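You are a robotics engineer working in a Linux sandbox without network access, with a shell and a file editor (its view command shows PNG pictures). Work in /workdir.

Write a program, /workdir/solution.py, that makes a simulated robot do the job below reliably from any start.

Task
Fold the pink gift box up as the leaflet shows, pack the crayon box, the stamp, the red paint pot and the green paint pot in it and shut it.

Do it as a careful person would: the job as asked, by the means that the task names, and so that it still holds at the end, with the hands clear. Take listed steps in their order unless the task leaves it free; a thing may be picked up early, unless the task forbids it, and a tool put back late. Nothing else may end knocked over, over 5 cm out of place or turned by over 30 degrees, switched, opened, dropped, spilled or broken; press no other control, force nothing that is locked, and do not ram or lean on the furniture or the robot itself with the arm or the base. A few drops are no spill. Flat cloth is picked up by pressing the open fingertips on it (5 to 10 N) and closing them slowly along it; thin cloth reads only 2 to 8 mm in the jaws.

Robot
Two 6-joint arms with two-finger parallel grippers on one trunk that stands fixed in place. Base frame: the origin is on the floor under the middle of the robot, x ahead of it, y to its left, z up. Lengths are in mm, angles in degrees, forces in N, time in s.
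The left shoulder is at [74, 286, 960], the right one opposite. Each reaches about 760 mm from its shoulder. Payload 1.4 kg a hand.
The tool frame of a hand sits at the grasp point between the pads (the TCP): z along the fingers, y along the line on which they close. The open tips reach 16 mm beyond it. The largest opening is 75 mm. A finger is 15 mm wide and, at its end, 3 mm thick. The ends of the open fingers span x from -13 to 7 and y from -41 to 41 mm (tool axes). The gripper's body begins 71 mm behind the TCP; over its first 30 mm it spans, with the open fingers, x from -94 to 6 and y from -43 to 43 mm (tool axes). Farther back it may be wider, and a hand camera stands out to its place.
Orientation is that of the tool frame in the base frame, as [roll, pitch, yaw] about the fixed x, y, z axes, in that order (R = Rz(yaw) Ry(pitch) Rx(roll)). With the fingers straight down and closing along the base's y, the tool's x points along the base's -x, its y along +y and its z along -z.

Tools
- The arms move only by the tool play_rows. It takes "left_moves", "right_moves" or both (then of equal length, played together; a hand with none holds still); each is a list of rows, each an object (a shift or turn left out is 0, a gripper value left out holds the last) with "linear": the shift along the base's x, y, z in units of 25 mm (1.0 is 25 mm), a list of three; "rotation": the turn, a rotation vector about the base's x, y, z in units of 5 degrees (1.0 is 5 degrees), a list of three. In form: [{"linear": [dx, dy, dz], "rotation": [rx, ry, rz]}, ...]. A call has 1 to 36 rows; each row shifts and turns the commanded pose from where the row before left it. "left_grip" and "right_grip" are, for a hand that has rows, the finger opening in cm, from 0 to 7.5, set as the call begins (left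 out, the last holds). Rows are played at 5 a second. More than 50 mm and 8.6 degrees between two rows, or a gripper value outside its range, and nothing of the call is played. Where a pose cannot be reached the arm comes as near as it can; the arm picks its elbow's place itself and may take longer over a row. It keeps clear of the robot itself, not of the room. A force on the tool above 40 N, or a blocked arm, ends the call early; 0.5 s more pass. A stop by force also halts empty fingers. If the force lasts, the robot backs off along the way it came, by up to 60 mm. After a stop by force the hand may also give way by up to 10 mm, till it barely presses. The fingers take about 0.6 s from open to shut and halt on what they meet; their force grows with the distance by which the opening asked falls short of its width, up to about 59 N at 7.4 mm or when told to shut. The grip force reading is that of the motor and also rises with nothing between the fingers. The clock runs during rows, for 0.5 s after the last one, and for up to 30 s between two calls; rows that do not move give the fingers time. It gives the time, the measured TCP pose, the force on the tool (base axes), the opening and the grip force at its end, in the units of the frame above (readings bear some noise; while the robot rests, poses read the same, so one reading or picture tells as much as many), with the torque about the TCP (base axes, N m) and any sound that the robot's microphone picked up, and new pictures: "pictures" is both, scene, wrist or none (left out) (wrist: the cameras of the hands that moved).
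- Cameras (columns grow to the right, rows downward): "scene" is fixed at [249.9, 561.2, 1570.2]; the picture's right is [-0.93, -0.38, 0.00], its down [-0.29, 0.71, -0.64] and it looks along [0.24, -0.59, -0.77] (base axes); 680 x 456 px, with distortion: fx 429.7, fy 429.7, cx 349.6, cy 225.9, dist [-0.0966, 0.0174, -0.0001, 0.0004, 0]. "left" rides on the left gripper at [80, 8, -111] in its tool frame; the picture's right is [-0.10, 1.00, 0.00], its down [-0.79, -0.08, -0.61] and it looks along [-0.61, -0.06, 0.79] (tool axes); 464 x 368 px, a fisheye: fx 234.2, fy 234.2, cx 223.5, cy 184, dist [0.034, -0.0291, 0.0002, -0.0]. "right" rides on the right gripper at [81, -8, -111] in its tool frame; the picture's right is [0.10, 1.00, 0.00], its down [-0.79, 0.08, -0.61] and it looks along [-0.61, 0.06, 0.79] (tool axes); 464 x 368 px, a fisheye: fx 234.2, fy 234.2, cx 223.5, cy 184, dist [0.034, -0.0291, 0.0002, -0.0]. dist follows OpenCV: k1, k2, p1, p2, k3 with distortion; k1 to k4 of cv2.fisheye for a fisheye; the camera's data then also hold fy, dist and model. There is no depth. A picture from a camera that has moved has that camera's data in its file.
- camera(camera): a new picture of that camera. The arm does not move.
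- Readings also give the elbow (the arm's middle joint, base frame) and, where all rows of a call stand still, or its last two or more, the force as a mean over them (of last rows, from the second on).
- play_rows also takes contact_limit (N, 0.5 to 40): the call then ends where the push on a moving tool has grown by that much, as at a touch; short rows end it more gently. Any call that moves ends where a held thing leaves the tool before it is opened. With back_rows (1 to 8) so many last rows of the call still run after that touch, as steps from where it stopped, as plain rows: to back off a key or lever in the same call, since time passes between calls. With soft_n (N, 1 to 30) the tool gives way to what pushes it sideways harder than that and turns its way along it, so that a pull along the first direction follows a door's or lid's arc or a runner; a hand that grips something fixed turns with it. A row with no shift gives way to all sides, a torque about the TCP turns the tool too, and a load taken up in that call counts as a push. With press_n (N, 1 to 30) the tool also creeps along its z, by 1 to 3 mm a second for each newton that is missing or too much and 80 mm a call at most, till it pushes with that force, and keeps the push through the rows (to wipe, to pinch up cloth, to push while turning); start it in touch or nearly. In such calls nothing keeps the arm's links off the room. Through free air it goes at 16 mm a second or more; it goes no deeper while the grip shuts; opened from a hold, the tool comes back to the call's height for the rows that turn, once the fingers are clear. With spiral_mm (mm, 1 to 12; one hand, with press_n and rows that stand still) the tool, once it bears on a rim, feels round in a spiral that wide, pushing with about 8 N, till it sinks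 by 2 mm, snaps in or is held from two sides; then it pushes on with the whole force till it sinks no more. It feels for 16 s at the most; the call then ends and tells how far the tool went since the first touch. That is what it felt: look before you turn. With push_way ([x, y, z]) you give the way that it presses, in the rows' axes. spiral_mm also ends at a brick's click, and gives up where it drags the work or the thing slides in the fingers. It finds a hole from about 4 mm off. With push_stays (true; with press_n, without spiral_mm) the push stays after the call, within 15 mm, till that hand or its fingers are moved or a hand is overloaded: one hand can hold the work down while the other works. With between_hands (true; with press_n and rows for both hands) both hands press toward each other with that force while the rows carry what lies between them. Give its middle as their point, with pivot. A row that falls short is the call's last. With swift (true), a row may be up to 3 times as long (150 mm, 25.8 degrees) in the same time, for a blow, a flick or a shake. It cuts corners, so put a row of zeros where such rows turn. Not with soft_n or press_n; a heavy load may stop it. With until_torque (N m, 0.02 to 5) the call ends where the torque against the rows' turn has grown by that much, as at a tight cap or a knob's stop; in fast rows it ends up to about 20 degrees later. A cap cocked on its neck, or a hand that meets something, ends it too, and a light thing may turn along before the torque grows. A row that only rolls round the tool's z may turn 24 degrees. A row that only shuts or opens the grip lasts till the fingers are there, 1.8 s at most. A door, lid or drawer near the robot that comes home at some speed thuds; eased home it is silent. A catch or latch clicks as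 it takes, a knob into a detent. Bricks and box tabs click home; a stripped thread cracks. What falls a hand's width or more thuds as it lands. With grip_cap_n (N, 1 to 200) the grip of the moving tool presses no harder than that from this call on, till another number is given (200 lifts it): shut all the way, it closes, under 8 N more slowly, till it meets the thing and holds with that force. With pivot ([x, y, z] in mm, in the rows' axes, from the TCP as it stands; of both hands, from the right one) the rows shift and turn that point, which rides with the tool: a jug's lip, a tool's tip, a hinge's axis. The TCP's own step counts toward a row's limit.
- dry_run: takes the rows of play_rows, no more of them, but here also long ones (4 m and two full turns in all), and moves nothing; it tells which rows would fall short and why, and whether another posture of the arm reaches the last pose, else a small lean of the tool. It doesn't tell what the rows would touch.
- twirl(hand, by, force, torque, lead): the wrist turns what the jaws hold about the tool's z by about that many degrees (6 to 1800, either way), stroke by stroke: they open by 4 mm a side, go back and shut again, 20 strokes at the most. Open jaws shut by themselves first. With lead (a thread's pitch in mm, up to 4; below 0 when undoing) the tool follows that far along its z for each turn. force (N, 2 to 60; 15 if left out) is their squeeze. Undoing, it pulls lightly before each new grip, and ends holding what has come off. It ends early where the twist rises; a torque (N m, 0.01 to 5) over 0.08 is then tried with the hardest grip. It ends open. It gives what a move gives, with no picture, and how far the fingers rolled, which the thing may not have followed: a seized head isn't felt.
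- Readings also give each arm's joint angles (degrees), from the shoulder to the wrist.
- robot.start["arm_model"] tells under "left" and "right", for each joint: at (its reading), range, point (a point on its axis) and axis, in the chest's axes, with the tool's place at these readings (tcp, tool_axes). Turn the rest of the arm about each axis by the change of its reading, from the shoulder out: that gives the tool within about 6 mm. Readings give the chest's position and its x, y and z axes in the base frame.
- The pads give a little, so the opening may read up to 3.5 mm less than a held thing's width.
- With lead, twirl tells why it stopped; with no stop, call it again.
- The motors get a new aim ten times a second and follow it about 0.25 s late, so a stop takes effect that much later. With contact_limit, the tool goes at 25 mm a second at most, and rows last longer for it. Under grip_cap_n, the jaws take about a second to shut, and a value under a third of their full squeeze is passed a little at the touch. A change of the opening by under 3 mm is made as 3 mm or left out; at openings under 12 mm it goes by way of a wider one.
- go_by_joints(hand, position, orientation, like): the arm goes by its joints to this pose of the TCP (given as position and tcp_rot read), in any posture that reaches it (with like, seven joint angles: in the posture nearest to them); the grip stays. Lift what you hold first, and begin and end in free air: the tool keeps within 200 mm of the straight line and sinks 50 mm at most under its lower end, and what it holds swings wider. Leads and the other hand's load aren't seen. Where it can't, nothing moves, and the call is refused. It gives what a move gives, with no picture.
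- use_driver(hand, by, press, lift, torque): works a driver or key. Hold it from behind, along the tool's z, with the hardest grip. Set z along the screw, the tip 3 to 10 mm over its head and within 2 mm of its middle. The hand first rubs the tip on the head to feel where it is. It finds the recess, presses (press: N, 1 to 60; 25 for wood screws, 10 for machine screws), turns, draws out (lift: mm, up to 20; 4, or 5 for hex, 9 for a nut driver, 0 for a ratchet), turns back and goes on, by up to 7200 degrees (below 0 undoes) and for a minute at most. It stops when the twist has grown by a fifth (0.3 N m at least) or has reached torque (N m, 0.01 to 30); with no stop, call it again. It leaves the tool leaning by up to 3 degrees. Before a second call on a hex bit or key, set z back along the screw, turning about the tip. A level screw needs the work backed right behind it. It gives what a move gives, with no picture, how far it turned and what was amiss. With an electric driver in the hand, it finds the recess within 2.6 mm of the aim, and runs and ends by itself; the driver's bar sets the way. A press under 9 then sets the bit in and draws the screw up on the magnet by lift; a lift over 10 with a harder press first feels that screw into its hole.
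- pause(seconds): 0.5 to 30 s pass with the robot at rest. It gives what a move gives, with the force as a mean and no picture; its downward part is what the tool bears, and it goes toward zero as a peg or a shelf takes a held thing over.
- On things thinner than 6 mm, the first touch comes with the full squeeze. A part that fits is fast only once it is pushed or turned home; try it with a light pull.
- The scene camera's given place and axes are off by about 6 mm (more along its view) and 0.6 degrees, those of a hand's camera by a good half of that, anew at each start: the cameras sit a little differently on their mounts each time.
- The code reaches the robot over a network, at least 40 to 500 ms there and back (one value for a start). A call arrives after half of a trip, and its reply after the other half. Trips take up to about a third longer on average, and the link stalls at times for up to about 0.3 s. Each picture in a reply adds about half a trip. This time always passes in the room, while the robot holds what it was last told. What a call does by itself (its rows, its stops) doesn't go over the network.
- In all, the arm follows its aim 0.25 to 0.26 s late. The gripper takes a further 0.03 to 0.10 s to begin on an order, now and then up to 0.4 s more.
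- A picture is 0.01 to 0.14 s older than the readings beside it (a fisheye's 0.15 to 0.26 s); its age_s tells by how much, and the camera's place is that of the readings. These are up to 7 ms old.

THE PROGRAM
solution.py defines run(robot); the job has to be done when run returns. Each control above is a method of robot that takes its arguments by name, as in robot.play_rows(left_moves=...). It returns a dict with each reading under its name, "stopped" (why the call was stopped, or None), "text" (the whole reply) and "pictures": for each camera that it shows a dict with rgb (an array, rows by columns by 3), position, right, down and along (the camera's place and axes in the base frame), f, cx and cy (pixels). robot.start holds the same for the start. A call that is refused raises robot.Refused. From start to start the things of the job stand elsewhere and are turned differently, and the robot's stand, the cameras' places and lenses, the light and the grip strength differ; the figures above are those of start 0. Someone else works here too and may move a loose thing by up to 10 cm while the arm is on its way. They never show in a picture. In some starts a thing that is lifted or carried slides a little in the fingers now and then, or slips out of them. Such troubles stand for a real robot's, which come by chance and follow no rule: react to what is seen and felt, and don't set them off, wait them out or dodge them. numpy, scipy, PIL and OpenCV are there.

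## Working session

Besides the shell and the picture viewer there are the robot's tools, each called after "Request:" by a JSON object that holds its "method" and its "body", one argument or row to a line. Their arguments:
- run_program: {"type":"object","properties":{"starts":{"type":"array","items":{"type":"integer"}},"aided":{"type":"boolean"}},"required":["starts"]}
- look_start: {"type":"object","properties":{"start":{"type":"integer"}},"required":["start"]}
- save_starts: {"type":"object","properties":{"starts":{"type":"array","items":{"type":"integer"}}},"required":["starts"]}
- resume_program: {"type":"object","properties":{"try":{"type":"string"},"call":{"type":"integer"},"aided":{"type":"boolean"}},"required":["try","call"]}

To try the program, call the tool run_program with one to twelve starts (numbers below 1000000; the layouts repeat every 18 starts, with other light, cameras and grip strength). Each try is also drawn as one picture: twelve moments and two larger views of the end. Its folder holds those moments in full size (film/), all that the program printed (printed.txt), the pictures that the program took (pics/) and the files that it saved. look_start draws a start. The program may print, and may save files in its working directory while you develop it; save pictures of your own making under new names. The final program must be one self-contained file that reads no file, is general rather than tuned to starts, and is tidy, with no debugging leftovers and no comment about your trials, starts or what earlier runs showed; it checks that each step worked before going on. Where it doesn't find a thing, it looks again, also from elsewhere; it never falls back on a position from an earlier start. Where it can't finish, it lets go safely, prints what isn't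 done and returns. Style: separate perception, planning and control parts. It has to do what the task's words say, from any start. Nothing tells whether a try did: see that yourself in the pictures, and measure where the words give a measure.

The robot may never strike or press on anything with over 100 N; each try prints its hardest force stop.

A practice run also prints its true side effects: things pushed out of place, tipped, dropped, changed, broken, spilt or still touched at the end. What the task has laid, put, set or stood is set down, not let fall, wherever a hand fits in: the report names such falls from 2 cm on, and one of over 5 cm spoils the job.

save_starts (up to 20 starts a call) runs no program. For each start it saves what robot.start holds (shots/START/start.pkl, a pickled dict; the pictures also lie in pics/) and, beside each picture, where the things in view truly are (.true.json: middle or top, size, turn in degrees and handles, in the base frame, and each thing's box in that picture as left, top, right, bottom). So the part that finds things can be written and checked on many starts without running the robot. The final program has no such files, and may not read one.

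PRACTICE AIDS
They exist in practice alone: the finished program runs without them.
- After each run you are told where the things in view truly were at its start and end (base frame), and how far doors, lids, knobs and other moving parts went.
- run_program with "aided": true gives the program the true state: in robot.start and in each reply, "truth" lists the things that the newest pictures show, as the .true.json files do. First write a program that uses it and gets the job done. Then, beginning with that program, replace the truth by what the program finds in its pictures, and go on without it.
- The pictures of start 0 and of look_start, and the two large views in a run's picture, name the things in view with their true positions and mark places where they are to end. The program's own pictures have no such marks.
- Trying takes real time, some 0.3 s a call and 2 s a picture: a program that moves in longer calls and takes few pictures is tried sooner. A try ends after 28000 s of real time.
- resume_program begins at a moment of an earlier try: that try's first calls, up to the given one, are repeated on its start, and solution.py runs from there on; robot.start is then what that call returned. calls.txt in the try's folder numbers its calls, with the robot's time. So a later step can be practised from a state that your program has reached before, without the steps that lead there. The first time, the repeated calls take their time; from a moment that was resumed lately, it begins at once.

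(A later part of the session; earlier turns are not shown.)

```bash
cd /workdir; cat src/2_plan.py
```

```text
# ======================================================================================
# Planning: the hands' paths, in the box frame
# ======================================================================================

TIP = vec(0, 0, 16)
BASE_FRAME = np.zeros(3)
SQUEEZE = 12

# A spot of the tool is at a point, with the tool in an attitude, and the tool exerts a force through a bearing spot.
Station = namedtuple('Station', 'point attitude spot force bearing', defaults=(TIP, None, None))
# One move through stations, with the jaws' opening, the longest step, the grip's cap and rows of rest at its end.
Stroke = namedtuple('Stroke', 'stations gap pace cap rest', defaults=(None, 45, 200, 0))

FLAP_DEPTHS = {'side': 45.3, 'wing': 36.8, 'flap': 35.8, 'top': 48.9}


def attitude(camera, toward=(0, 1), lean=0):
    """Fingers down, with the camera on one side of them and the hand leaning toward a side."""
    x = vec(camera[0], camera[1], 0)
    return turn(lean * np.cross(UP, vec(toward[0], toward[1], 0))) @ np.column_stack([x, np.cross(-UP, x), -UP])


def pad(tool, side, gap):
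    """The tip of the pad of the finger that is on this side."""
    return vec(0, np.sign(tool[:2, 1] @ side[:2]) * gap / 2, 16)


def placed(station, box):
    """The pose of the tool at a station, in the base frame."""
    rotation = rot_z(box[2]) @ station.attitude
    return vec(box[0], box[1], TABLE) + rot_z(box[2]) @ station.point - rotation @ station.spot, rotation


def least_margin(strokes, hand, box):
    return min(joint_margin(placed(station, box), hand) for stroke in strokes for station in stroke.stations)


def within_reach(station, hand, box):
    """The station, with the hand leaning toward its shoulder as far as it takes to get there."""
    toward = rot_z(-box[2]) @ unit((shoulder(hand) - placed(station, box)[0]) * [1, 1, 0])
    leaning = [station._replace(attitude=turn(lean * np.cross(UP, toward)) @ station.attitude)
               for lean in range(0, 25, 4)]
    return max(leaning, key=lambda choice: min(joint_margin(placed(choice, box), hand), 8))


def crease_of(name):
    """A point on the crease of a panel whose parent lies flat, the way out from it, and the panel's depth."""
    _, point, out = HINGES[name]
    return vec(*point, CARD / 2), vec(*out, 0), FLAP_DEPTHS[name.strip('-+')]


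PINCH_LEAN, PINCH_GRIP = 25, 18
PINCH_STALL = 138       # the fold beyond which closing jaws would drag the pinning finger along


def pinch_round(name, angle, end, side, force):
    """One finger pins the card while the other draws the panel's edge up and over by a lean of the hand.

    Once the panel stands high enough the jaws overfold it to end; an upright one is also pressed down by leaning
    back. Gives the strokes and whether they overfold it.
    """
    origin, out, depth = crease_of(name)
    back = min(50, 70 - depth * cos_sin(angle)[0])
    heel, press = origin - out * back + UP * CARD / 2, -UP * force

    def rise(lean):
        return np.degrees(np.arcsin(min(0.95, cos_sin(angle)[1] + back / depth * cos_sin(lean)[1])))

    def span(lean, above):
        return min(depth * cos_sin(above)[0] + back * cos_sin(lean)[0], 75)

    def pinned(lean, gap, force=None, share=0.0, shift=0):
        tool = attitude(side * np.cross(out, UP), -out, lean)
        spot = pad(tool, -out, gap)
        return Station(heel + shift, tool, spot, force, spot * [1, 1 - 2 * share, 1])

    last, upright = rise(PINCH_LEAN) > 56, angle >= 60
    gap = span(PINCH_LEAN, rise(PINCH_LEAN)) - (2 if last else 7)
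    if upright:
        gap = span(PINCH_LEAN, angle - PINCH_LEAN)
    elif last:
        gap = max(gap, span(PINCH_LEAN, 56) - 2)

    def held(lean):
        return gap if upright else max(gap, span(lean, rise(lean)))

    strokes = [Stroke([pinned(-2.5, 75, shift=UP * z) for z in (22 + depth * cos_sin(angle)[1], 8)], 75),
               Stroke([pinned(-2.5, 75, press * k, 0.4) for k in (0, 0.05, 0.2, 0.5, 1)], pace=20),
               Stroke([pinned(-2.5, held(0), press, 0.2)], gap, 30, PINCH_GRIP),
               Stroke([pinned(lean, held(lean), press) for lean in np.linspace(0, PINCH_LEAN, 10)[1:]],
                      None, 49, PINCH_GRIP)]
    if last:
        fold = PINCH_STALL if upright else end
        shut = (CARD / 2 * (1 + cos_sin(fold)[0]) + back * cos_sin(fold)[1]) / cos_sin(fold - PINCH_LEAN)[1]
        strokes += [Stroke([pinned(PINCH_LEAN, g, press - 2 * out)], g, 8, PINCH_GRIP)
                    for g in np.linspace(gap, shut, int(np.ceil((gap - shut) / 13)) + 1)[1:]]
    if upright:
        radius = np.linalg.norm([back, CARD / 2] - shut * cos_sin(PINCH_LEAN) * [1, -1])
        for fold in np.linspace(PINCH_STALL, end, 3)[1:]:
            run, height = radius * cos_sin(fold - 3) + [back, -CARD / 2]
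            g, lean = np.hypot(run, height), np.degrees(np.arctan2(height, run))
            strokes.append(Stroke([pinned(lean, g, press, 0.35)], g, 15, PINCH_GRIP, 1))
        strokes += [Stroke([], cap=PINCH_GRIP, rest=30), Stroke([pinned(PINCH_LEAN, shut, press * 0.8, 0.1)], shut, 25)]
    elif last:
        strokes[-1] = strokes[-1]._replace(rest=8)
    wide = 68 if last else 75
    return strokes + [Stroke([pinned(20, wide, press * 0.6)], wide, 49),
                      Stroke([pinned(15, wide, -3 * UP), pinned(15, wide, shift=12 * UP),
                              pinned(0, wide, shift=75 * UP)], pace=40)], last


def drag(box, shift):
    """The open fingertips press on the flat blank and take it along by this shift. In the base frame."""
    start, tool = vec(*box[:2], CARD), attitude((0, 1))
    goal, press = start + shift, -12 * UP
    return [Stroke([Station(start + UP * z, tool) for z in (60, 8)], 60),
            Stroke([Station(start, tool, force=press * k) for k in (0, 0.3, 1)], pace=20),
            Stroke([Station(goal, tool, force=press + 4 * unit(shift))], pace=15, rest=1),
            Stroke([Station(goal, tool, force=press * 0.3)] + [Station(goal + UP * z, tool) for z in (10, 80)], 75, 30)]


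def wall_grip(name, angle, side, height):
    """The station at which the jaws are on the two faces of a raised side wall, this far from its crease."""
    origin, out, _ = crease_of(name)
    angle = np.clip(angle, 84, 96)
    return Station(origin + height * (cos_sin(angle) @ [out, UP]), attitude((0, side), out, 90 - angle))


def slide_path(grip, box, goals):
    """Stations in the base frame that take the gripped box through these places."""
    stations = []
    for goal in goals:
        for place in np.linspace(box, goal, int(abs((goal - box) / [40, 40, 8]).max()) + 2)[1:]:
            stations.append(Station(vec(*place[:2], 0) + rot_z(place[2]) @ grip.point, rot_z(place[2]) @ grip.attitude))
        box = goal
    return stations


def gripped_box(grip, station, near):
    """Where the box is if the hand has it in this grip at this station in the base frame."""
    yaw = near[2] + turn_of(rot_z(-near[2]) @ station.attitude @ grip.attitude.T)[2]
    return vec(*(station.point - rot_z(yaw) @ grip.point)[:2], yaw)


def hold_down(place, tool, force):
    """The shut jaws press on the box's floor: the strokes that begin the hold, and those that end it."""
    point = vec(*place, CARD)
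    above = [Station(point - tool[:, 2] * away, tool) for away in (100, 12)]
    pressing = [Station(point, tool, force=-UP * force * k) for k in (0, 0.1, 0.25, 0.5, 0.75, 1)]
    return [Stroke(above, 0), Stroke(pressing, pace=25)], [Stroke(pressing[::-2] + above[::-1], pace=35)]


def brace(force, shut=61):
    """One finger pins the floor and the other sets a side upright, as a stop for the front wall.

    Gives the strokes that begin the hold, and those that end it.
    """
    tool, heel = attitude((0, -1), (-0.17, -0.985), 25), vec(28, -45, CARD)

    def pinning(gap, z=0, share=None):
        return Station(heel + UP * z, tool, pad(tool, vec(-1, 0), gap) + [6, 0, 0],
                       None if share is None else -UP * force * share)

    above = [pinning(75, z) for z in (100, 12)]
    pressing = [pinning(75, 0, share) for share in (0, 0.1, 0.25, 0.5, 0.75, 1)]
    return ([Stroke(above, 75), Stroke(pressing, pace=25), Stroke([pinning(shut, 0, 1)], shut, 8, 14)],
            [Stroke(pressing[-1:], 75), Stroke(pressing[::-2] + above[::-1], pace=35)])


def ear_fold(name, side_angle, ear_angle):
    """One finger swings an ear in. Then the jaws pinch it toward its side wall.

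    A back ear is pinched tighter and longer: if it stands out over the back wall, that jams under it.
    """
    across, along = (1 if name[-1] == '+' else -1), (1 if 'front' in name else -1)
    tool, wide = attitude((0, along), (0, along), 25), 52
    shut, rest = (14, 2) if 'front' in name else (10, 15)

    def behind(angle, clear, push, gap=wide):
        angles = {'side' + name[-1]: side_angle, name: angle}
        flat = vec(across * 116, along * np.interp(angle, [20, 90], [117 + 4 * along, 109 + 2 * along]), -clear)
        point = panel_point(name, flat, angles)
        inward = panel_point(name, flat + UP, angles) - point
        return Station(vec(*point[:2], 13), tool, pad(tool, vec(-across, 0), gap + 3) - [4, 0, 0],
                       push * inward * [1, 1, 0])

    def astride(gap, y):
        return Station(vec(across * (87 + 25 * cos_sin(side_angle)[0]), along * y, 13), tool,
                       pad(tool, vec(across, 0), gap), vec(0, -along, 0))

    def raised(station, z):
        return station._replace(point=station.point + UP * z)

    first, last, begun = behind(ear_angle, 26, 0, 0), behind(75, 16, 0, 40), min(ear_angle + 15, 60)
    return [Stroke([raised(first, 70), raised(first, 30), first], 0), Stroke([behind(begun, 8, 1)], wide, 12),
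            Stroke([behind(angle, 8, 2) for angle in np.linspace(begun, 90, 5)[1:]], pace=15),
            Stroke([astride(34, 66)], 34, 12, 20), Stroke([astride(24, 60)], 24, 8, 20),
            Stroke([astride(shut, 56)], shut, 8, 20, rest), Stroke([astride(30, 62)], 30),
            Stroke([astride(34, 84), last, raised(last, 85)], 40, 25)]


def strip_edge(angles):
    """Y and Z of the free edge of the strip that becomes the front wall."""
    return panel_point('inner', (0, 170.2, 0), angles)[1:]


def strip_lift(angles):
    """A pad pushes on the strip's edge and lifts it by friction, till it springs back no lower than a fingertip."""
    tool, edge = attitude((1, 0), (0, 1), 10), strip_edge(angles)
    spot = pad(tool, vec(0, 1), 44) - [3, 0, 0]
    bite = min(edge[1], 10)
    start = vec(0, edge[0] + 12, edge[1] - bite)
    ground = -UP * (3 if bite < 10 else 0)
    first, lifting = np.degrees(np.arctan2(edge[1], edge[0] - 76.5)), []
    for angle in np.linspace(first + 2, 72, 14):
        out, up = np.interp(angle, [5, 30], [93, 89]) * cos_sin(angle)
        push = np.interp(angle, [15, 50], [8, 4.5])
        lifting.append(Station(vec(0, 76.5 + out, up - bite), tool, spot, vec(0, -push, 1)))
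    clear = lifting[-1]._replace(force=None)
    return [Stroke([Station(start + UP * z, tool, spot) for z in (70, 15)], 44),
            Stroke([Station(start, tool, spot, ground)], pace=20, rest=1),
            Stroke([Station(start - [0, 12, 0], tool, spot, ground / 2 - [0, push, 0]) for push in (2, 5, 8)],
                   pace=15, rest=1),
            Stroke(lifting, pace=15),
            Stroke([clear, clear._replace(point=vec(0, 135, 85)), clear._replace(point=vec(0, 170, 115))], 60, 25)]


def on_strip(point, lean, gap, force=None):
    """The tip of the finger nearer to the box's middle is at a point (Y, Z) and exerts a force (Y, Z)."""
    tool = attitude((1, 0), (0, 1), lean)
    return Station(vec(0, *point), tool, pad(tool, vec(0, -1), gap + 3) - [3, 0, 0],
                   None if force is None else vec(0, *force))


def wall_raise(angles):
    """One finger pushes the lifted strip up against its stop; the other trails outside."""
    start = np.maximum(strip_edge(angles) + [14, -20], 24)
    first = np.degrees(np.arctan2(start[1], start[0] - 76.5))
    rising = [on_strip([76.5, CARD / 2] + np.interp(angle, [first, first + 25], [84, 72]) * cos_sin(angle), 26, 46,
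                       3 * cos_sin(angle + 90) - [0, 1]) for angle in np.linspace(min(first + 5, 70), 80, 5)]
    return [Stroke([on_strip(start + [25, 50], 26, 46), on_strip(start, 26, 46)], 46, 40), Stroke(rising, pace=20)]


def bent_wall_raise(angles):
    """The same for a strip that is bent already. Gives the strokes and the bend that they leave it with."""
    def touch(front, push=None, clear=0):
        more = 0.4 * (front - angles['front'])
        posed = {'front': front, 'top': min(angles['top'] + more, 88), 'inner': angles['inner'] + more}
        return on_strip(panel_point('inner', (0, 152, -2.8 - clear), posed)[1:], 22, 46,
                        push and push * cos_sin(min(sum(posed.values()) + 65, 250)))

    first, last = angles['front'], 86
    rising = [touch(front, push) for front, push in np.linspace([first, 1], [last, 6], 6)]
    return ([Stroke([touch(first, clear=55), touch(first, clear=12)], 46, 35), Stroke(rising, pace=12)],
            min(angles['top'] + angles['inner'] + 0.8 * (last - first), 140))


def wall_roll(first):
    """That finger lays the strip over the ears and swings it home, while the other comes to back the wall."""
    def tip(bend):
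        posed = {'front': 90, 'top': min(0.88 * bend, 88), 'inner': bend - min(0.88 * bend, 88)}
        return panel_point('inner', (0, np.interp(bend, [0, 80, 150], [148, 156, 158]), -2.8), posed)[1:]

    strokes = []
    for bend in np.arange(164, first - 8, -8)[::-1]:
        lean = np.interp(bend, [80, 165], [24, 0])
        gap = 46 if bend < 75 else (76 - tip(max(bend - 12, 90))[0]) / cos_sin(lean)[0]
        push = np.interp(bend, [12, 28, 90, 108], [3, 6, 8, 10]) * cos_sin(180 + bend)
        down = np.interp(bend, [110, 140], [0, 6])
        strokes.append(Stroke([on_strip(tip(bend), lean, gap, np.minimum(push, [0, -down]) - [1, 0])], gap, 12, 50))
    return strokes


def astride_wall(z):
    """The open jaws are about the doubled wall, with their tips at this height."""
    return on_strip((52, z), 0, 25, (0, -3))


def wall_squeeze():
    """The jaws shut on the foot of the doubled wall, which brings its tabs over their slots."""
    return [Stroke([on_strip((59, 10), 0, 17, (0, -2))], 17, 8, 50),
            Stroke([on_strip((67, 10), 0, 9, (0, -1))], 0, 8, 50, 2)]


def wall_seat():
    """Pushing down while their grip eases, the jaws drag the tabs into the slots."""
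    return ([Stroke([on_strip((67, 7), 0, 9, (0, -push)) for push in (8, 17, 25)], 0, 20, 50, 1)]
            + [Stroke([], 0, cap=cap, rest=3) for cap in (32, 22, 13)])


def wall_release():
    return [Stroke([on_strip((67, 5), 0, 9, (0, -1))], 0, 25, 13), Stroke([], 30),
            Stroke([on_strip((56.5, z), 0, 30) for z in (12, 110)], pace=30)]


def wall_press(force):
    """Both fingertips press on the front wall's top, over the tabs."""
    tool, top, spot = attitude((0, 1)), vec(0, 72, 48), TIP + [2, 0, 0]
    above = [Station(top + UP * z, tool, spot) for z in (35, 8)]
    pressing = [Station(top, tool, spot, -UP * force * k) for k in (0.1, 0.3, 0.6, 1)]
    return [Stroke(above, 70), Stroke(pressing, pace=15, rest=2), Stroke(pressing[::-2] + above[::-1], pace=35)]


def lid_lift(angles):
    """The jaws take the flap by its faces and lift the lid, till it springs back no lower than a fingertip."""
    def gripping(back, reach=19, force=None):
        posed = {'back': back, 'lid': angles['lid'], 'flap': angles['flap']}
        return Station(panel_point('flap', (0, -264.7 - reach, 0), posed),
                       attitude((1, 0), (0, 1), sum(posed.values()) - 90), force=force)

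    first, eased = angles['back'], 17
    lifting = [gripping(back, force=1.5 * UP) for back in np.linspace(first, 44, 6)[1:]]
    return [Stroke([gripping(first, 78), gripping(first, 50)], 32), Stroke([gripping(first)], pace=12),
            Stroke([], 0, cap=20), Stroke(lifting, pace=35, cap=20, rest=1),
            Stroke([gripping(eased)], pace=35, cap=20), Stroke([], 60), Stroke([gripping(eased, 70)], pace=35)]


LID_TOOL = attitude((1, 0), (0, 1), -30)
LID_GAP = 70
TUCK_SLOPE = 159        # the lid's slope at which the flap's edge swings in just above the front wall


def on_lid(slope, gap, push=0.0, clear=0.0):
    """The leading finger bears on the lid, with back wall and lid bent by slope in all.

    Shut fingers stay near its edge. Open ones move toward its hinge, so that the other comes behind the back wall.
    """
    back, bearing = min(0.88 * slope, 89), max(slope, 72)
    edge = panel_point('lid', (0, -264.7, -CARD / 2), {'back': back, 'lid': slope - back})
    inset = np.interp(slope, [95, 125], [28, 89 if gap else 33]) * vec(0, *cos_sin(-bearing))
    return Station(edge + inset - clear * vec(0, *cos_sin(90 - bearing)), LID_TOOL,
                   pad(LID_TOOL, vec(0, 1), gap + 5) + [2, 0, 0], push * vec(0, *cos_sin(90 - slope)))


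def lid_approach(slope, gap):
    behind = on_lid(slope, gap, clear=24)
    return [Stroke([behind._replace(point=behind.point - 70 * LID_TOOL[:, 2]), behind], gap, 40)]


def lid_push(first, last, gap, push=2):
    slopes = np.linspace(first, last, int(abs(last - first) / 8) + 2)[1:]
    return [Stroke([on_lid(slope, gap, push) for slope in slopes], pace=25, rest=1)]


def astride_lid(y, slope, forward, down):
    """One fingertip, at this Y, holds the lid down to this slope, while the other one backs the box."""
    hinge = panel_point('lid', (0, -121.6, 0), {'back': 87})
    z = hinge[2] + CARD / 2 + 62 * np.tan(np.radians(180 - slope))
    return Station(vec(0, y, z), LID_TOOL, pad(LID_TOOL, vec(0, 1), LID_GAP) + [2, 0, 0], vec(0, forward, -down))


def lid_press(y):
    """That fingertip presses the lid home and keeps it there while the creases settle. Then the hand leaves."""
    clear = astride_lid(y - 3, 178, 0, 0)
    return [Stroke([astride_lid(y, 180, 1, down) for down in (7, 11)], pace=10, rest=35),
            Stroke([astride_lid(y, 180, 0, 4), clear], pace=12),
            Stroke([clear._replace(point=clear.point - away * LID_TOOL[:, 2]) for away in (25, 110)], pace=25)]


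def fence(y, z):
    """The shut fingers, leaning away from the box, have their tips here."""
    tool = attitude((1, 0), (0, 1), 45)
    return Station(vec(0, y, z), tool, pad(tool, vec(0, -1), 6) + [2, 0, 0])


def shoehorn(y, push=0.0):
    """The shut fingers stand upright just above the front wall, and their side bears on the flap's edge."""
    tool = attitude((1, 0), (0, 1), np.interp(y, [66, 84], [12, 0]))
    return Station(vec(0, y, 55), tool, TIP + [2, 0, 0], vec(0, -push, -0.2 * push))


def flap_tuck(depth):
    """The shoehorn's Y, the lid's slope and the flap's push: first the flap is bent in, then the lid is lowered."""
    bending = [(y, TUCK_SLOPE, np.interp(y, [66, 86], [3.5, 0])) for y in (92, 84, 77, 71, depth + 1, depth)]
    return bending + [(depth, slope, 3.5) for slope in range(TUCK_SLOPE + 3, 175, 3)]


def holding(good, place, heading, force=None):
    """The jaws are about a thing whose foot is at this place, with the camera toward the heading."""
    camera = cos_sin(heading)
    return Station(place + UP * good.grip, attitude(camera, camera, good.lean), TIP + [2, 0, 0], force)


def pick_up(good, place, heading):
    """The strokes that take a thing from above and lift it."""
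    above, grip, lifted = (holding(good, place + UP * z, heading) for z in (50, 0, 62 - place[2]))
    return [Stroke([above], min(good.width + 24, 75), rest=1), Stroke([grip], pace=20, rest=1),
            Stroke([], 0, cap=SQUEEZE, rest=3), Stroke([lifted], pace=30, cap=SQUEEZE)]


def best_heading(good, place, yaw, others):
    """The heading from which the right hand can take a thing with its fingers clear of the others, or None."""
    def merit(heading):
        fingers = place[:2] + np.outer([-1, 1], cos_sin(heading + 90)) * (good.width / 2 + 14)
        room = min([np.linalg.norm(fingers - other[:2], axis=1).min() for other in others] + [42])
        return room + margins[heading] / 8 - abs(wrap(heading - 180)) / 45

    margins = {heading: least_margin(pick_up(good, place, heading), 'right', BASE_FRAME)
               for heading in np.arange(0, 360, good.period or 30) + yaw}
    return max([heading for heading in margins if margins[heading] > 7], key=merit, default=None)


def draw_nearer(good, place, yaw):
    """Both fingertips go behind a thing that lies too far off, and draw it toward the right shoulder."""
    away = unit((place - shoulder('right'))[:2])
    offs = np.arange(4) * 90 + yaw - np.degrees(np.arctan2(away[1], away[0]))
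    face = np.argmin(abs(wrap(offs)))
    if good.period:
        away = cos_sin(90 * face + yaw)
    depth, breadth = (good.width, good.length) if face % 2 else (good.length, good.width)
    tool = attitude(-away, -away, 25)

    def behind(distance, z):
        station = Station(place + [*(away * (depth / 2 + distance)), z], tool, TIP + [7, 0, 0])
        return within_reach(station, 'right', BASE_FRAME)

    return [Stroke([behind(24, 55)], breadth / 2), Stroke([behind(24, 7)], pace=20, rest=1),
            Stroke([behind(-50, 7)], pace=15, rest=1), Stroke([behind(-30, 9), behind(-30, 60)], pace=30)]


def put_down(good):
    """The strokes that set a held thing at its place in the box, and those that leave it there."""
    def over(z, force=None):
        return holding(good, vec(*good.place, CARD + z), 0, force)

    return ([Stroke([over(62)], pace=35, cap=SQUEEZE),
             Stroke([over(12), over(0, -2.5 * UP)], pace=18, cap=SQUEEZE, rest=1)],
            [Stroke([over(0)], good.width + 9, rest=1), Stroke([over(35), over(70)], pace=30, rest=1)])


def viewpoints(target, hand, box, height=120):
    """Reachable stations from which the hand's camera sees a point, the best reachable first."""
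    stations = [Station(vec(*(target - 45 * cos_sin(heading)), height), attitude(cos_sin(heading)))
                for heading in range(0, 360, 45)]
    margins = [joint_margin(placed(station, box), hand) for station in stations]
    return [stations[i] for i in np.argsort(margins)[::-1] if margins[i] > 9]


def box_places(edge):
    """The ways (x, y, yaw) that the box is slid, within the arms' reach and with its near panels on the table."""
    x, pivot, close = max(385, edge + 140), max(345, edge + 100), max(358, edge + 60)
    return {'wing': [vec(x, 380, 0)],
            'turn': [vec(x - 10, 380, -20), vec(pivot, 350, -55), vec(pivot, 300, -125), vec(x, 220, -170),
                     vec(x, 200, -180)],
            'front': [vec(close, 135, -180)], 'pack': [vec(close, 55, -180)]}


def overhead(x, y, z, heading=180):
    return [Stroke([Station(vec(x, y, z), attitude(cos_sin(heading)))], 75, rest=1)]
```

```bash
cd /workdir; cat src/3_act.py; cat dev/tabs.py
```

```text
# ======================================================================================
# Control: playing strokes on soft arms
# ======================================================================================

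LONGEST_PULL = 0.085    # m by which a command may lie beyond the tool before the arm counts as blocked


class Halted(Trouble):
    """A move ended early."""


class Arms:
    """Moves the hands to true poses, allowing for the arms' estimated errors and for their give."""

    def __init__(self, robot, estimate):
        self.robot, self.estimate, self.readings = robot, estimate, robot.start
        self.command = {hand: self.read_pose(hand) for hand in HANDS}
        self.holds, self.adrift, self.clicks = {}, set(), 0

    def read_pose(self, hand):
        roll, pitch, yaw = self.readings[hand + '_tcp_rot']
        return vec(*self.readings[hand + '_position']), rot_z(yaw) @ rot_y(pitch) @ rot_x(roll)

    def joints(self, hand):
        return inverse(self.read_pose(hand), hand)

    def gap(self, hand):
        return self.readings[hand + '_finger_gap']

    def station(self, hand, box, spot=TIP):
        """Where the hand is, in the frame of this box."""
        position, rotation = self.estimate.tool_pose(self.joints(hand), hand)
        back = rot_z(-box[2])
        return Station(back @ (position + rotation @ spot - [box[0], box[1], TABLE]), back @ rotation, spot)

    def picture(self, camera):
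        return View(self.robot.camera(camera=camera)['pictures'][camera])

    def settle(self, hand):
        """A stop leaves the commanded pose known only roughly. In free air a move by the joints makes it exact."""
        if hand in self.adrift:
            pose, now = self.read_pose(hand), self.readings
            with suppress(self.robot.Refused):
                self.readings = self.robot.go_by_joints(
                    hand=hand, position=list(now[hand + '_position']), orientation=list(now[hand + '_tcp_rot']),
                    like=list(now[hand + '_joint angles']))
                self.command[hand] = pose
                self.adrift.remove(hand)

    def aim(self, hand, station, box):
        """The pose to command so that the hand truly is at the station and exerts its force."""
        position, rotation = wanted = placed(station, box)
        for _ in range(3):
            reached = self.estimate.tool_pose(inverse((position, rotation), hand), hand)
            position, rotation = position + wanted[0] - reached[0], wanted[1] @ reached[1].T @ rotation
        q = inverse((position, rotation), hand)
        if station.force is not None:
            bearing = station.spot if station.bearing is None else station.bearing
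            give = lever_arms(q, hand, position + rotation @ bearing) @ rot_z(box[2]) @ station.force / JOINT_STIFFNESS
            pull = np.linalg.norm(give @ lever_arms(q, hand, position))
            q = q + np.degrees(give) * min(1, LONGEST_PULL / (pull + 1e-9))
        return forward(np.clip(q, JOINT_LOW, JOINT_HIGH), hand)

    def _rows(self, hand, poses, pace):
        """The pose after each row on the way through these poses. Wide turns follow the joints, without sinking."""
        rows, last = [], self.command[hand]
        for pose in poses:
            between = []
            if np.linalg.norm(turn_of(pose[1] @ last[1].T)) > 25:
                floor = [-np.inf, -np.inf, min(last[0][2], pose[0][2])]
                joints = np.linspace(inverse(last, hand), inverse(pose, hand), 5)[1:-1]
                between = [(np.maximum(p, floor), r) for p, r in (forward(q, hand) for q in joints)]
            for step in between + [pose]:
                shift, rotation = step[0] - last[0], turn_of(step[1] @ last[1].T)
                count = int(max(np.linalg.norm(shift) / pace, np.linalg.norm(rotation) / 8.4)) + 1
                rows += [(last[0] + shift * k, turn(rotation * k) @ last[1]) for k in np.linspace(0, 1, count + 1)[1:]]
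                last = step
        return rows

    def _call(self, hand, rows, stroke):
        """Plays up to 36 rows, keeps track of the commanded poses, and gives the reason for an early end, if any."""
        starts, other = [self.command[hand]] + rows, other_hand(hand)
        moves = [{'linear': ((b[0] - a[0]) / 25).tolist(), 'rotation': (turn_of(b[1] @ a[1].T) / 5).tolist()}
                 for a, b in zip(starts, rows)]
        grip = {} if stroke.gap is None else {hand + '_grip': float(np.clip(stroke.gap, 0, 75)) / 10}
        resting = self.read_pose(other)
        try:
            self.readings = self.robot.play_rows(**{hand + '_moves': moves}, **grip, grip_cap_n=stroke.cap)
        except self.robot.Refused as refusal:
            return str(refusal)
        self.clicks += self.readings['text'].count('click')
        if self.readings['stopped']:
            self.command, self.adrift = {hand: self.read_pose(hand), other: resting}, set(HANDS)
            return self.readings['stopped']
        short = re.search(r'out of reach.*?row (\d+)', self.readings['text'])
        if short:
            pressing = np.linalg.norm(self.readings[hand + '_ft_force']) > 10
            self.command[hand] = starts[int(short[1]) - 1] if pressing else self.read_pose(hand)
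            self.adrift.add(hand)
            return 'out of reach'
        self.command[hand] = rows[-1]
        return None

    def _send(self, hand, poses, stroke):
        """Goes through commanded poses. A stop slackens the other hand too, so its hold is then taken up again."""
        other = other_hand(hand)
        held = self.command[other]
        rows = self._rows(hand, poses, stroke.pace) + [poses[-1]] * stroke.rest
        for first in range(0, len(rows), 36):
            stopped = self._call(hand, rows[first:first + 36], stroke)
            if stopped:
                if other in self.holds and self.command[other] is not held:
                    self._call(other, self._rows(other, [held], 20)[:36], Stroke([]))
                return stopped
        return None

    def play(self, hand, strokes, box=None, carrying=False):
        """Plays strokes that are given in the frame of the box as it is estimated, or of another one."""
        box = self.estimate.box if box is None else box
        for stroke in strokes:
            poses = [self.aim(hand, station, box) for station in stroke.stations] or [self.command[hand]]
            for tries_left in (2, 1, 0):
                stopped = self._send(hand, poses, stroke)
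                if not stopped:
                    break
                if carrying or 'left the tool' not in stopped or not tries_left:
                    raise Halted(f'the {hand} hand was halted ({stopped})')
                poses = poses[np.argmin([np.linalg.norm(pose[0] - self.command[hand][0]) for pose in poses]):]

    def hold(self, hand, begin, end):
        """Begins a hold, which lasts till let_go plays the strokes that end it."""
        self.play(hand, begin)
        self.holds[hand] = end

    def let_go(self, hand):
        self.play(hand, self.holds.pop(hand, []))

    def _make_up(self, hand, goal, box, extra, most):
        """Where the hand has got to, and the extra force that makes up for most of its lag."""
        position, rotation = self.read_pose(hand)
        levers = lever_arms(self.joints(hand), hand, position + rotation @ goal.spot) @ rot_z(box[2])
        here = self.station(hand, box, goal.spot).point
        extra = extra + 0.8e-3 * np.linalg.solve(levers.T @ (levers / JOINT_STIFFNESS[:, None]), goal.point - here)
        return here, extra * min(1, most / (np.linalg.norm(extra) + 1e-9))

    def steer(self, hand, stations, extra, most=6):
        """Goes to one station after another, making up for each lag at the next. Gives the extra force so learnt."""
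        for goal in stations:
            self.play(hand, [Stroke([goal._replace(force=goal.force + extra)], pace=10, rest=1)])
            extra = self._make_up(hand, goal, self.estimate.box, extra, most)[1]
        return extra

    def follow(self, hand, strokes, most=11):
        """Pushes along strokes of one station each, against a load that is known only roughly.

        The aim stays two stations ahead of the hand, and a hand that lags pushes harder, by up to most.
        Tells whether it got to the end.
        """
        box, extra, reached, stuck = self.estimate.box, np.zeros(3), 0, 0
        path = [stroke.stations[0] for stroke in strokes]
        while stuck < 7:
            ahead = min(reached + 2, len(path) - 1)
            goal = path[ahead]
            self.play(hand, [strokes[ahead]._replace(stations=[goal._replace(force=goal.force + extra)])])
            if ahead == len(path) - 1:
                return True
            here, extra = self._make_up(hand, goal, box, extra, most)
            gain = np.argmin([np.linalg.norm(station.point - here) for station in path[reached:ahead + 2]])
            reached, stuck = reached + gain, 0 if gain else stuck + 1
        return False

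    def withdraw(self, hand, gap):
        """Opens the jaws and lifts the hand straight up from where it is."""
        here = self.station(hand, BASE_FRAME)
        above = within_reach(here._replace(point=vec(*here.point[:2], max(here.point[2] + 30, 90))), hand, BASE_FRAME)
        for stroke in Stroke([here._replace(point=here.point + 2 * UP)], gap), Stroke([above], pace=25):
            with suppress(Halted):
                self.play(hand, [stroke], BASE_FRAME)

    def attempt(self, hand, strokes, box=None, gap=None):
        """Plays the strokes and tells whether they ran through. If not, the hand is withdrawn with that gap."""
        try:
            self.play(hand, strokes, box)
        except Halted:
            self.withdraw(hand, gap)
            return False
        return True
import sys,pickle,glob
sys.path.insert(0,'/workdir/dev')
from h import *
for run in sorted(glob.glob('/workdir/runs/07[345]_start*')):
    last=None;out=[]
    for f in sorted(glob.glob(run+'/snap*.pkl'))[48:75]:
        d=pickle.load(open(f,'rb'));T=d['truth']
        try:a={n:T['pink gift box '+TN[n]]['now'] for n in('front','top','inner')}
        except KeyError:continue
        v=vec(*a.values())
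        if a['top']+a['inner']>90 and(last is None or abs(v-last).max()>.6):
            p=panel_point('inner',(0,173.2,0),a);out.append('%s:%.1f/%.1f/%.1f'%(f[-7:-4],*v)+('(%.1f,%.1f)'%tuple(p[1:]) if a['top']+a['inner']>150 else ''));last=v
    print(run[14:],' '.join(out))
```

```bash
cd /workdir; sed -i "s/07\[345\]_start/076_start/" dev/tabs.py; python3 dev/tabs.py | cut -c1-420; for s in 18 20 21 22 23 25 26 27 31 32 33 47; do echo "--- $s"; sed -n '/== fold_front_wall/,/== raise_back/p' runs/076_start$s/log.txt | grep -E "wall_seat r|wall_release r|click|squeezed" | head -6 | cut -c1-150; done
```

```text
076_start18 058:89.9/98.1/23.8 059:89.6/97.2/58.0(50.7,4.7) 060:89.8/72.4/107.8(69.9,3.5) 061:89.8/73.1/107.2(69.9,3.4) 062:89.5/76.3/102.6(68.8,3.1) 065:89.4/89.9/89.2(68.7,1.4) 067:89.3/88.7/90.4(68.7,1.6) 069:89.3/90.4/88.7(68.7,1.4)
076_start20 061:90.3/98.1/23.2 062:90.3/98.0/52.6(47.5,5.9) 063:89.8/72.0/108.2(69.9,3.5) 064:89.6/82.0/98.4(69.8,2.3) 065:89.4/81.7/97.3(68.7,2.4) 068:89.4/87.3/91.7(68.6,1.7) 070:89.4/86.6/92.4(68.6,1.8) 072:89.4/92.5/86.6(68.7,1.1) 073:89.4/94.2/84.9(68.7,0.9)
076_start21 059:90.6/98.5/19.9 060:90.0/97.4/57.0(50.1,4.8) 061:89.8/72.6/107.6(69.9,3.4) 062:89.6/81.2/99.3(69.9,2.4) 063:89.4/81.0/98.0(68.7,2.5) 066:89.3/89.4/89.7(68.7,1.5) 068:89.3/88.4/90.7(68.7,1.6) 070:89.3/89.8/89.3(68.7,1.4)
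076_start22 059:90.5/98.6/22.9 060:89.7/97.3/57.7(50.5,4.7) 061:89.8/73.7/106.6(69.9,3.3) 062:89.6/82.6/97.9(69.9,2.3) 063:89.4/82.2/96.8(68.7,2.4) 066:89.3/88.2/90.8(68.6,1.6) 068:89.3/87.4/91.6(68.6,1.7) 070:89.3/90.3/88.8(68.7,1.4)
076_start23 060:90.6/98.6/26.1 061:88.5/97.0/58.6(51.0,5.1) 062:89.8/73.0/107.3(70.0,3.4) 063:89.6/80.1/100.3(69.8,2.6) 064:89.4/80.1/98.9(68.7,2.6) 067:89.3/88.6/90.5(68.7,1.6) 069:89.3/87.8/91.3(68.7,1.7) 071:89.3/90.1/89.0(68.7,1.4)
076_start25 058:90.7/98.6/17.6 059:90.1/97.6/55.0(48.8,5.3) 060:89.8/73.1/107.2(69.9,3.4) 061:89.6/81.9/98.6(69.9,2.3) 062:89.4/81.6/97.4(68.7,2.4) 065:89.4/88.6/90.4(68.6,1.6) 067:89.3/87.7/91.4(68.7,1.7) 069:89.3/90.1/89.0(68.7,1.4) 071:89.3/90.7/88.4(68.7,1.3)
076_start26 059:90.4/97.6/45.5 060:88.6/96.9/60.9(52.6,4.4) 061:90.0/73.0/107.3(69.9,3.4) 062:89.8/82.5/98.0(69.9,2.3) 063:89.4/82.1/96.9(68.7,2.4) 066:89.3/89.6/89.5(68.7,1.5) 068:89.3/88.4/90.7(68.7,1.6) 070:89.3/90.4/88.7(68.7,1.4)
076_start27 056:90.6/98.5/19.5 057:90.4/97.6/52.6(47.2,6.1) 058:89.8/72.7/107.6(70.0,3.4) 059:89.5/81.8/98.7(69.9,2.4) 060:89.4/81.4/97.6(68.7,2.5) 063:89.3/89.0/90.1(68.7,1.5) 065:89.3/88.2/90.9(68.7,1.6) 067:89.4/90.8/88.3(68.7,1.3) 068:89.4/91.8/87.3(68.7,1.2)
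076_start31 058:90.7/98.5/19.2 059:90.5/98.4/46.5 060:90.4/98.1/57.2(50.7,4.2) 061:89.9/72.1/108.1(69.9,3.5) 062:89.6/81.4/99.1(69.9,2.4) 063:89.4/81.1/97.8(68.6,2.5) 066:89.4/88.6/90.5(68.7,1.6) 068:89.3/87.8/91.3(68.7,1.7)
076_start32 055:90.6/98.6/20.3 056:90.2/97.6/56.7(50.0,4.7) 057:89.9/72.0/108.2(69.9,3.5) 058:89.7/81.8/98.7(69.9,2.3) 059:89.4/81.4/97.5(68.6,2.5) 062:89.3/88.7/90.4(68.7,1.6) 064:89.4/87.7/91.4(68.7,1.7) 066:89.4/91.5/87.6(68.7,1.2) 067:89.4/92.4/86.7(68.7,1.1)
076_start33 061:87.3/67.5/27.0 065:87.9/96.5/40.6 066:88.5/97.0/58.1(50.7,5.3) 067:89.9/72.1/108.1(69.9,3.5) 068:89.7/80.6/99.8(69.8,2.5) 069:89.4/80.3/98.6(68.7,2.6) 072:89.3/87.9/91.2(68.7,1.7) 074:89.3/87.1/92.0(68.7,1.8)
076_start47 058:89.6/70.8/69.7 059:88.9/73.8/83.5(52.5,7.2) 060:90.0/69.2/110.9(69.9,3.8) 062:51.8/42.4/65.0 065:82.2/28.0/92.7 066:84.7/28.5/92.7 067:51.8/42.4/65.0 074:87.8/57.0/100.7(53.8,9.4)
--- 18
   wall_seat r tip [ 2.7 70.6 11.4] lean [-0.2  0.6] F [8.3 7.  2.4] gap 8.7 gf 43.3 t446
   wall_release r tip [ 1.5 71.1  7.6] lean [ 0.3 -0. ] F [-0.5 -0.1 24.4] gap 8.5 gf 43.8 t453
  squeezed True
   >> 327 heard: click, click
--- 20
   wall_seat r tip [ 1.8 71.8 14. ] lean [0.1 1.1] F [-9.7 -9.6 -0.1] gap 8.6 gf 53.7 t464
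   >> 321 heard: click, click
   wall_release r tip [ 2.  73.9 -0.7] lean [ 0.7 -0.1] F [ 0.3  0.6 21. ] gap 9.2 gf 12.6 t471
  squeezed True
--- 21
   wall_seat r tip [ 3.5 72.5 13. ] lean [-0.5  0.6] F [0.1 0.7 2.1] gap 8.5 gf 47.4 t448
   >> 316 heard: click, click
   wall_release r tip [ 3.8 73.8  6. ] lean [-0.4  0.1] F [-1.7 -2.  20.9] gap 9.2 gf 15.2 t455
  squeezed True
--- 22
   wall_seat r tip [ 2.8 71.6 13.5] lean [-0.1  0.4] F [-6.8 -9.4  1.3] gap 8.4 gf 46.7 t449
   >> 314 heard: click, click
   wall_release r tip [ 4.1 72.6 -1.2] lean [-0.2 -0.1] F [ 0.   0.4 21.5] gap 9.3 gf 13.4 t456
  squeezed True
--- 23
   wall_seat r tip [ 1.5 69.3 11. ] lean [0.3 0.9] F [-2.3 -3.8  2. ] gap 8.6 gf 47.6 t483
   wall_release r tip [ 3.  69.5 -0.4] lean [0.3 0.4] F [-0.6 -3.  19.7] gap 9.1 gf 14.5 t490
  squeezed True
   >> 342 heard: click, click
--- 25
   wall_seat r tip [ 2.  71.  12.9] lean [-0.3  0.7] F [3.6 2.8 0.6] gap 9.1 gf 26.8 t539
   >> 309 heard: click, click
   wall_release r tip [ 2.3 72.2  5.2] lean [ 0.7 -0.4] F [-1.2 -2.  18.6] gap 9.1 gf 13.5 t547
  squeezed True
--- 26
   wall_seat r tip [ 4.2 70.5 13.9] lean [-0.5  0.4] F [-9.  -9.   1.2] gap 8.5 gf 50.3 t471
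   >> 317 heard: click, click
   wall_release r tip [ 4.9 72.1 -0.8] lean [-0.2  0.1] F [-1.1 -1.7 20.5] gap 9.1 gf 12.7 t478
  squeezed True
--- 27
   wall_seat r tip [ 3.4 71.3 11.8] lean [0.2 0.4] F [9.8 9.5 2.3] gap 8.6 gf 47.0 t502
   >> 303 heard: click, click
   wall_release r tip [ 2.2 72.5  6. ] lean [ 0.4 -0.1] F [-0.8  0.1 19.8] gap 9.2 gf 13.2 t510
  squeezed True
--- 31
   wall_seat r tip [ 2.4 69.6 14.8] lean [0.1 0.9] F [1.2 4.8 2.2] gap 8.6 gf 43.4 t458
   >> 315 heard: click, click
   wall_release r tip [ 2.8 71.6  5.6] lean [0.1 0.3] F [-2.  -2.9 18.4] gap 9.3 gf 14.7 t465
  squeezed True
--- 32
   wall_seat r tip [ 2.2 70.8 12.6] lean [-0.1  0.7] F [1.3 0.6 2.8] gap 8.5 gf 54.9 t415
   >> 303 heard: click, click
   wall_release r tip [ 1.1 73.2 -0.8] lean [ 0.9 -0.4] F [ 1.3  0.7 20.4] gap 9.2 gf 13.1 t422
  squeezed True
--- 33
   wall_seat r tip [ 2.1 72.6  9.9] lean [-0.1  0.1] F [-4.2 -4.4  1.9] gap 8.5 gf 53.1 t527
   >> 350 heard: click, click
   wall_release r tip [ 1.9 74.8  0.3] lean [ 0.  -0.5] F [ 0.7  1.3 22.6] gap 9.3 gf 12.3 t534
  squeezed True
--- 47
   wall_seat r tip [ 2.  71.9  5.5] lean [0.6 0.2] F [-2.3 -4.  -1.8] gap 8.4 gf 52.9 t460
   wall_release r tip [ 1.2 73.4 -0.4] lean [ 0.8 -0.4] F [ 1.6  0.7 21. ] gap 9.2 gf 12.5 t467
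  squeezed True
   wall_seat r tip [ 0.2 69.9  6.5] lean [1.2 0.3] F [-3.2 -4.8 -0.6] gap 8.4 gf 53.1 t556
   wall_release r tip [-0.2 70.8  2.1] lean [1.5 0. ] F [ 1.7 -0.3 23.6] gap 9.2 gf 12.8 t563
  squeezed True
```

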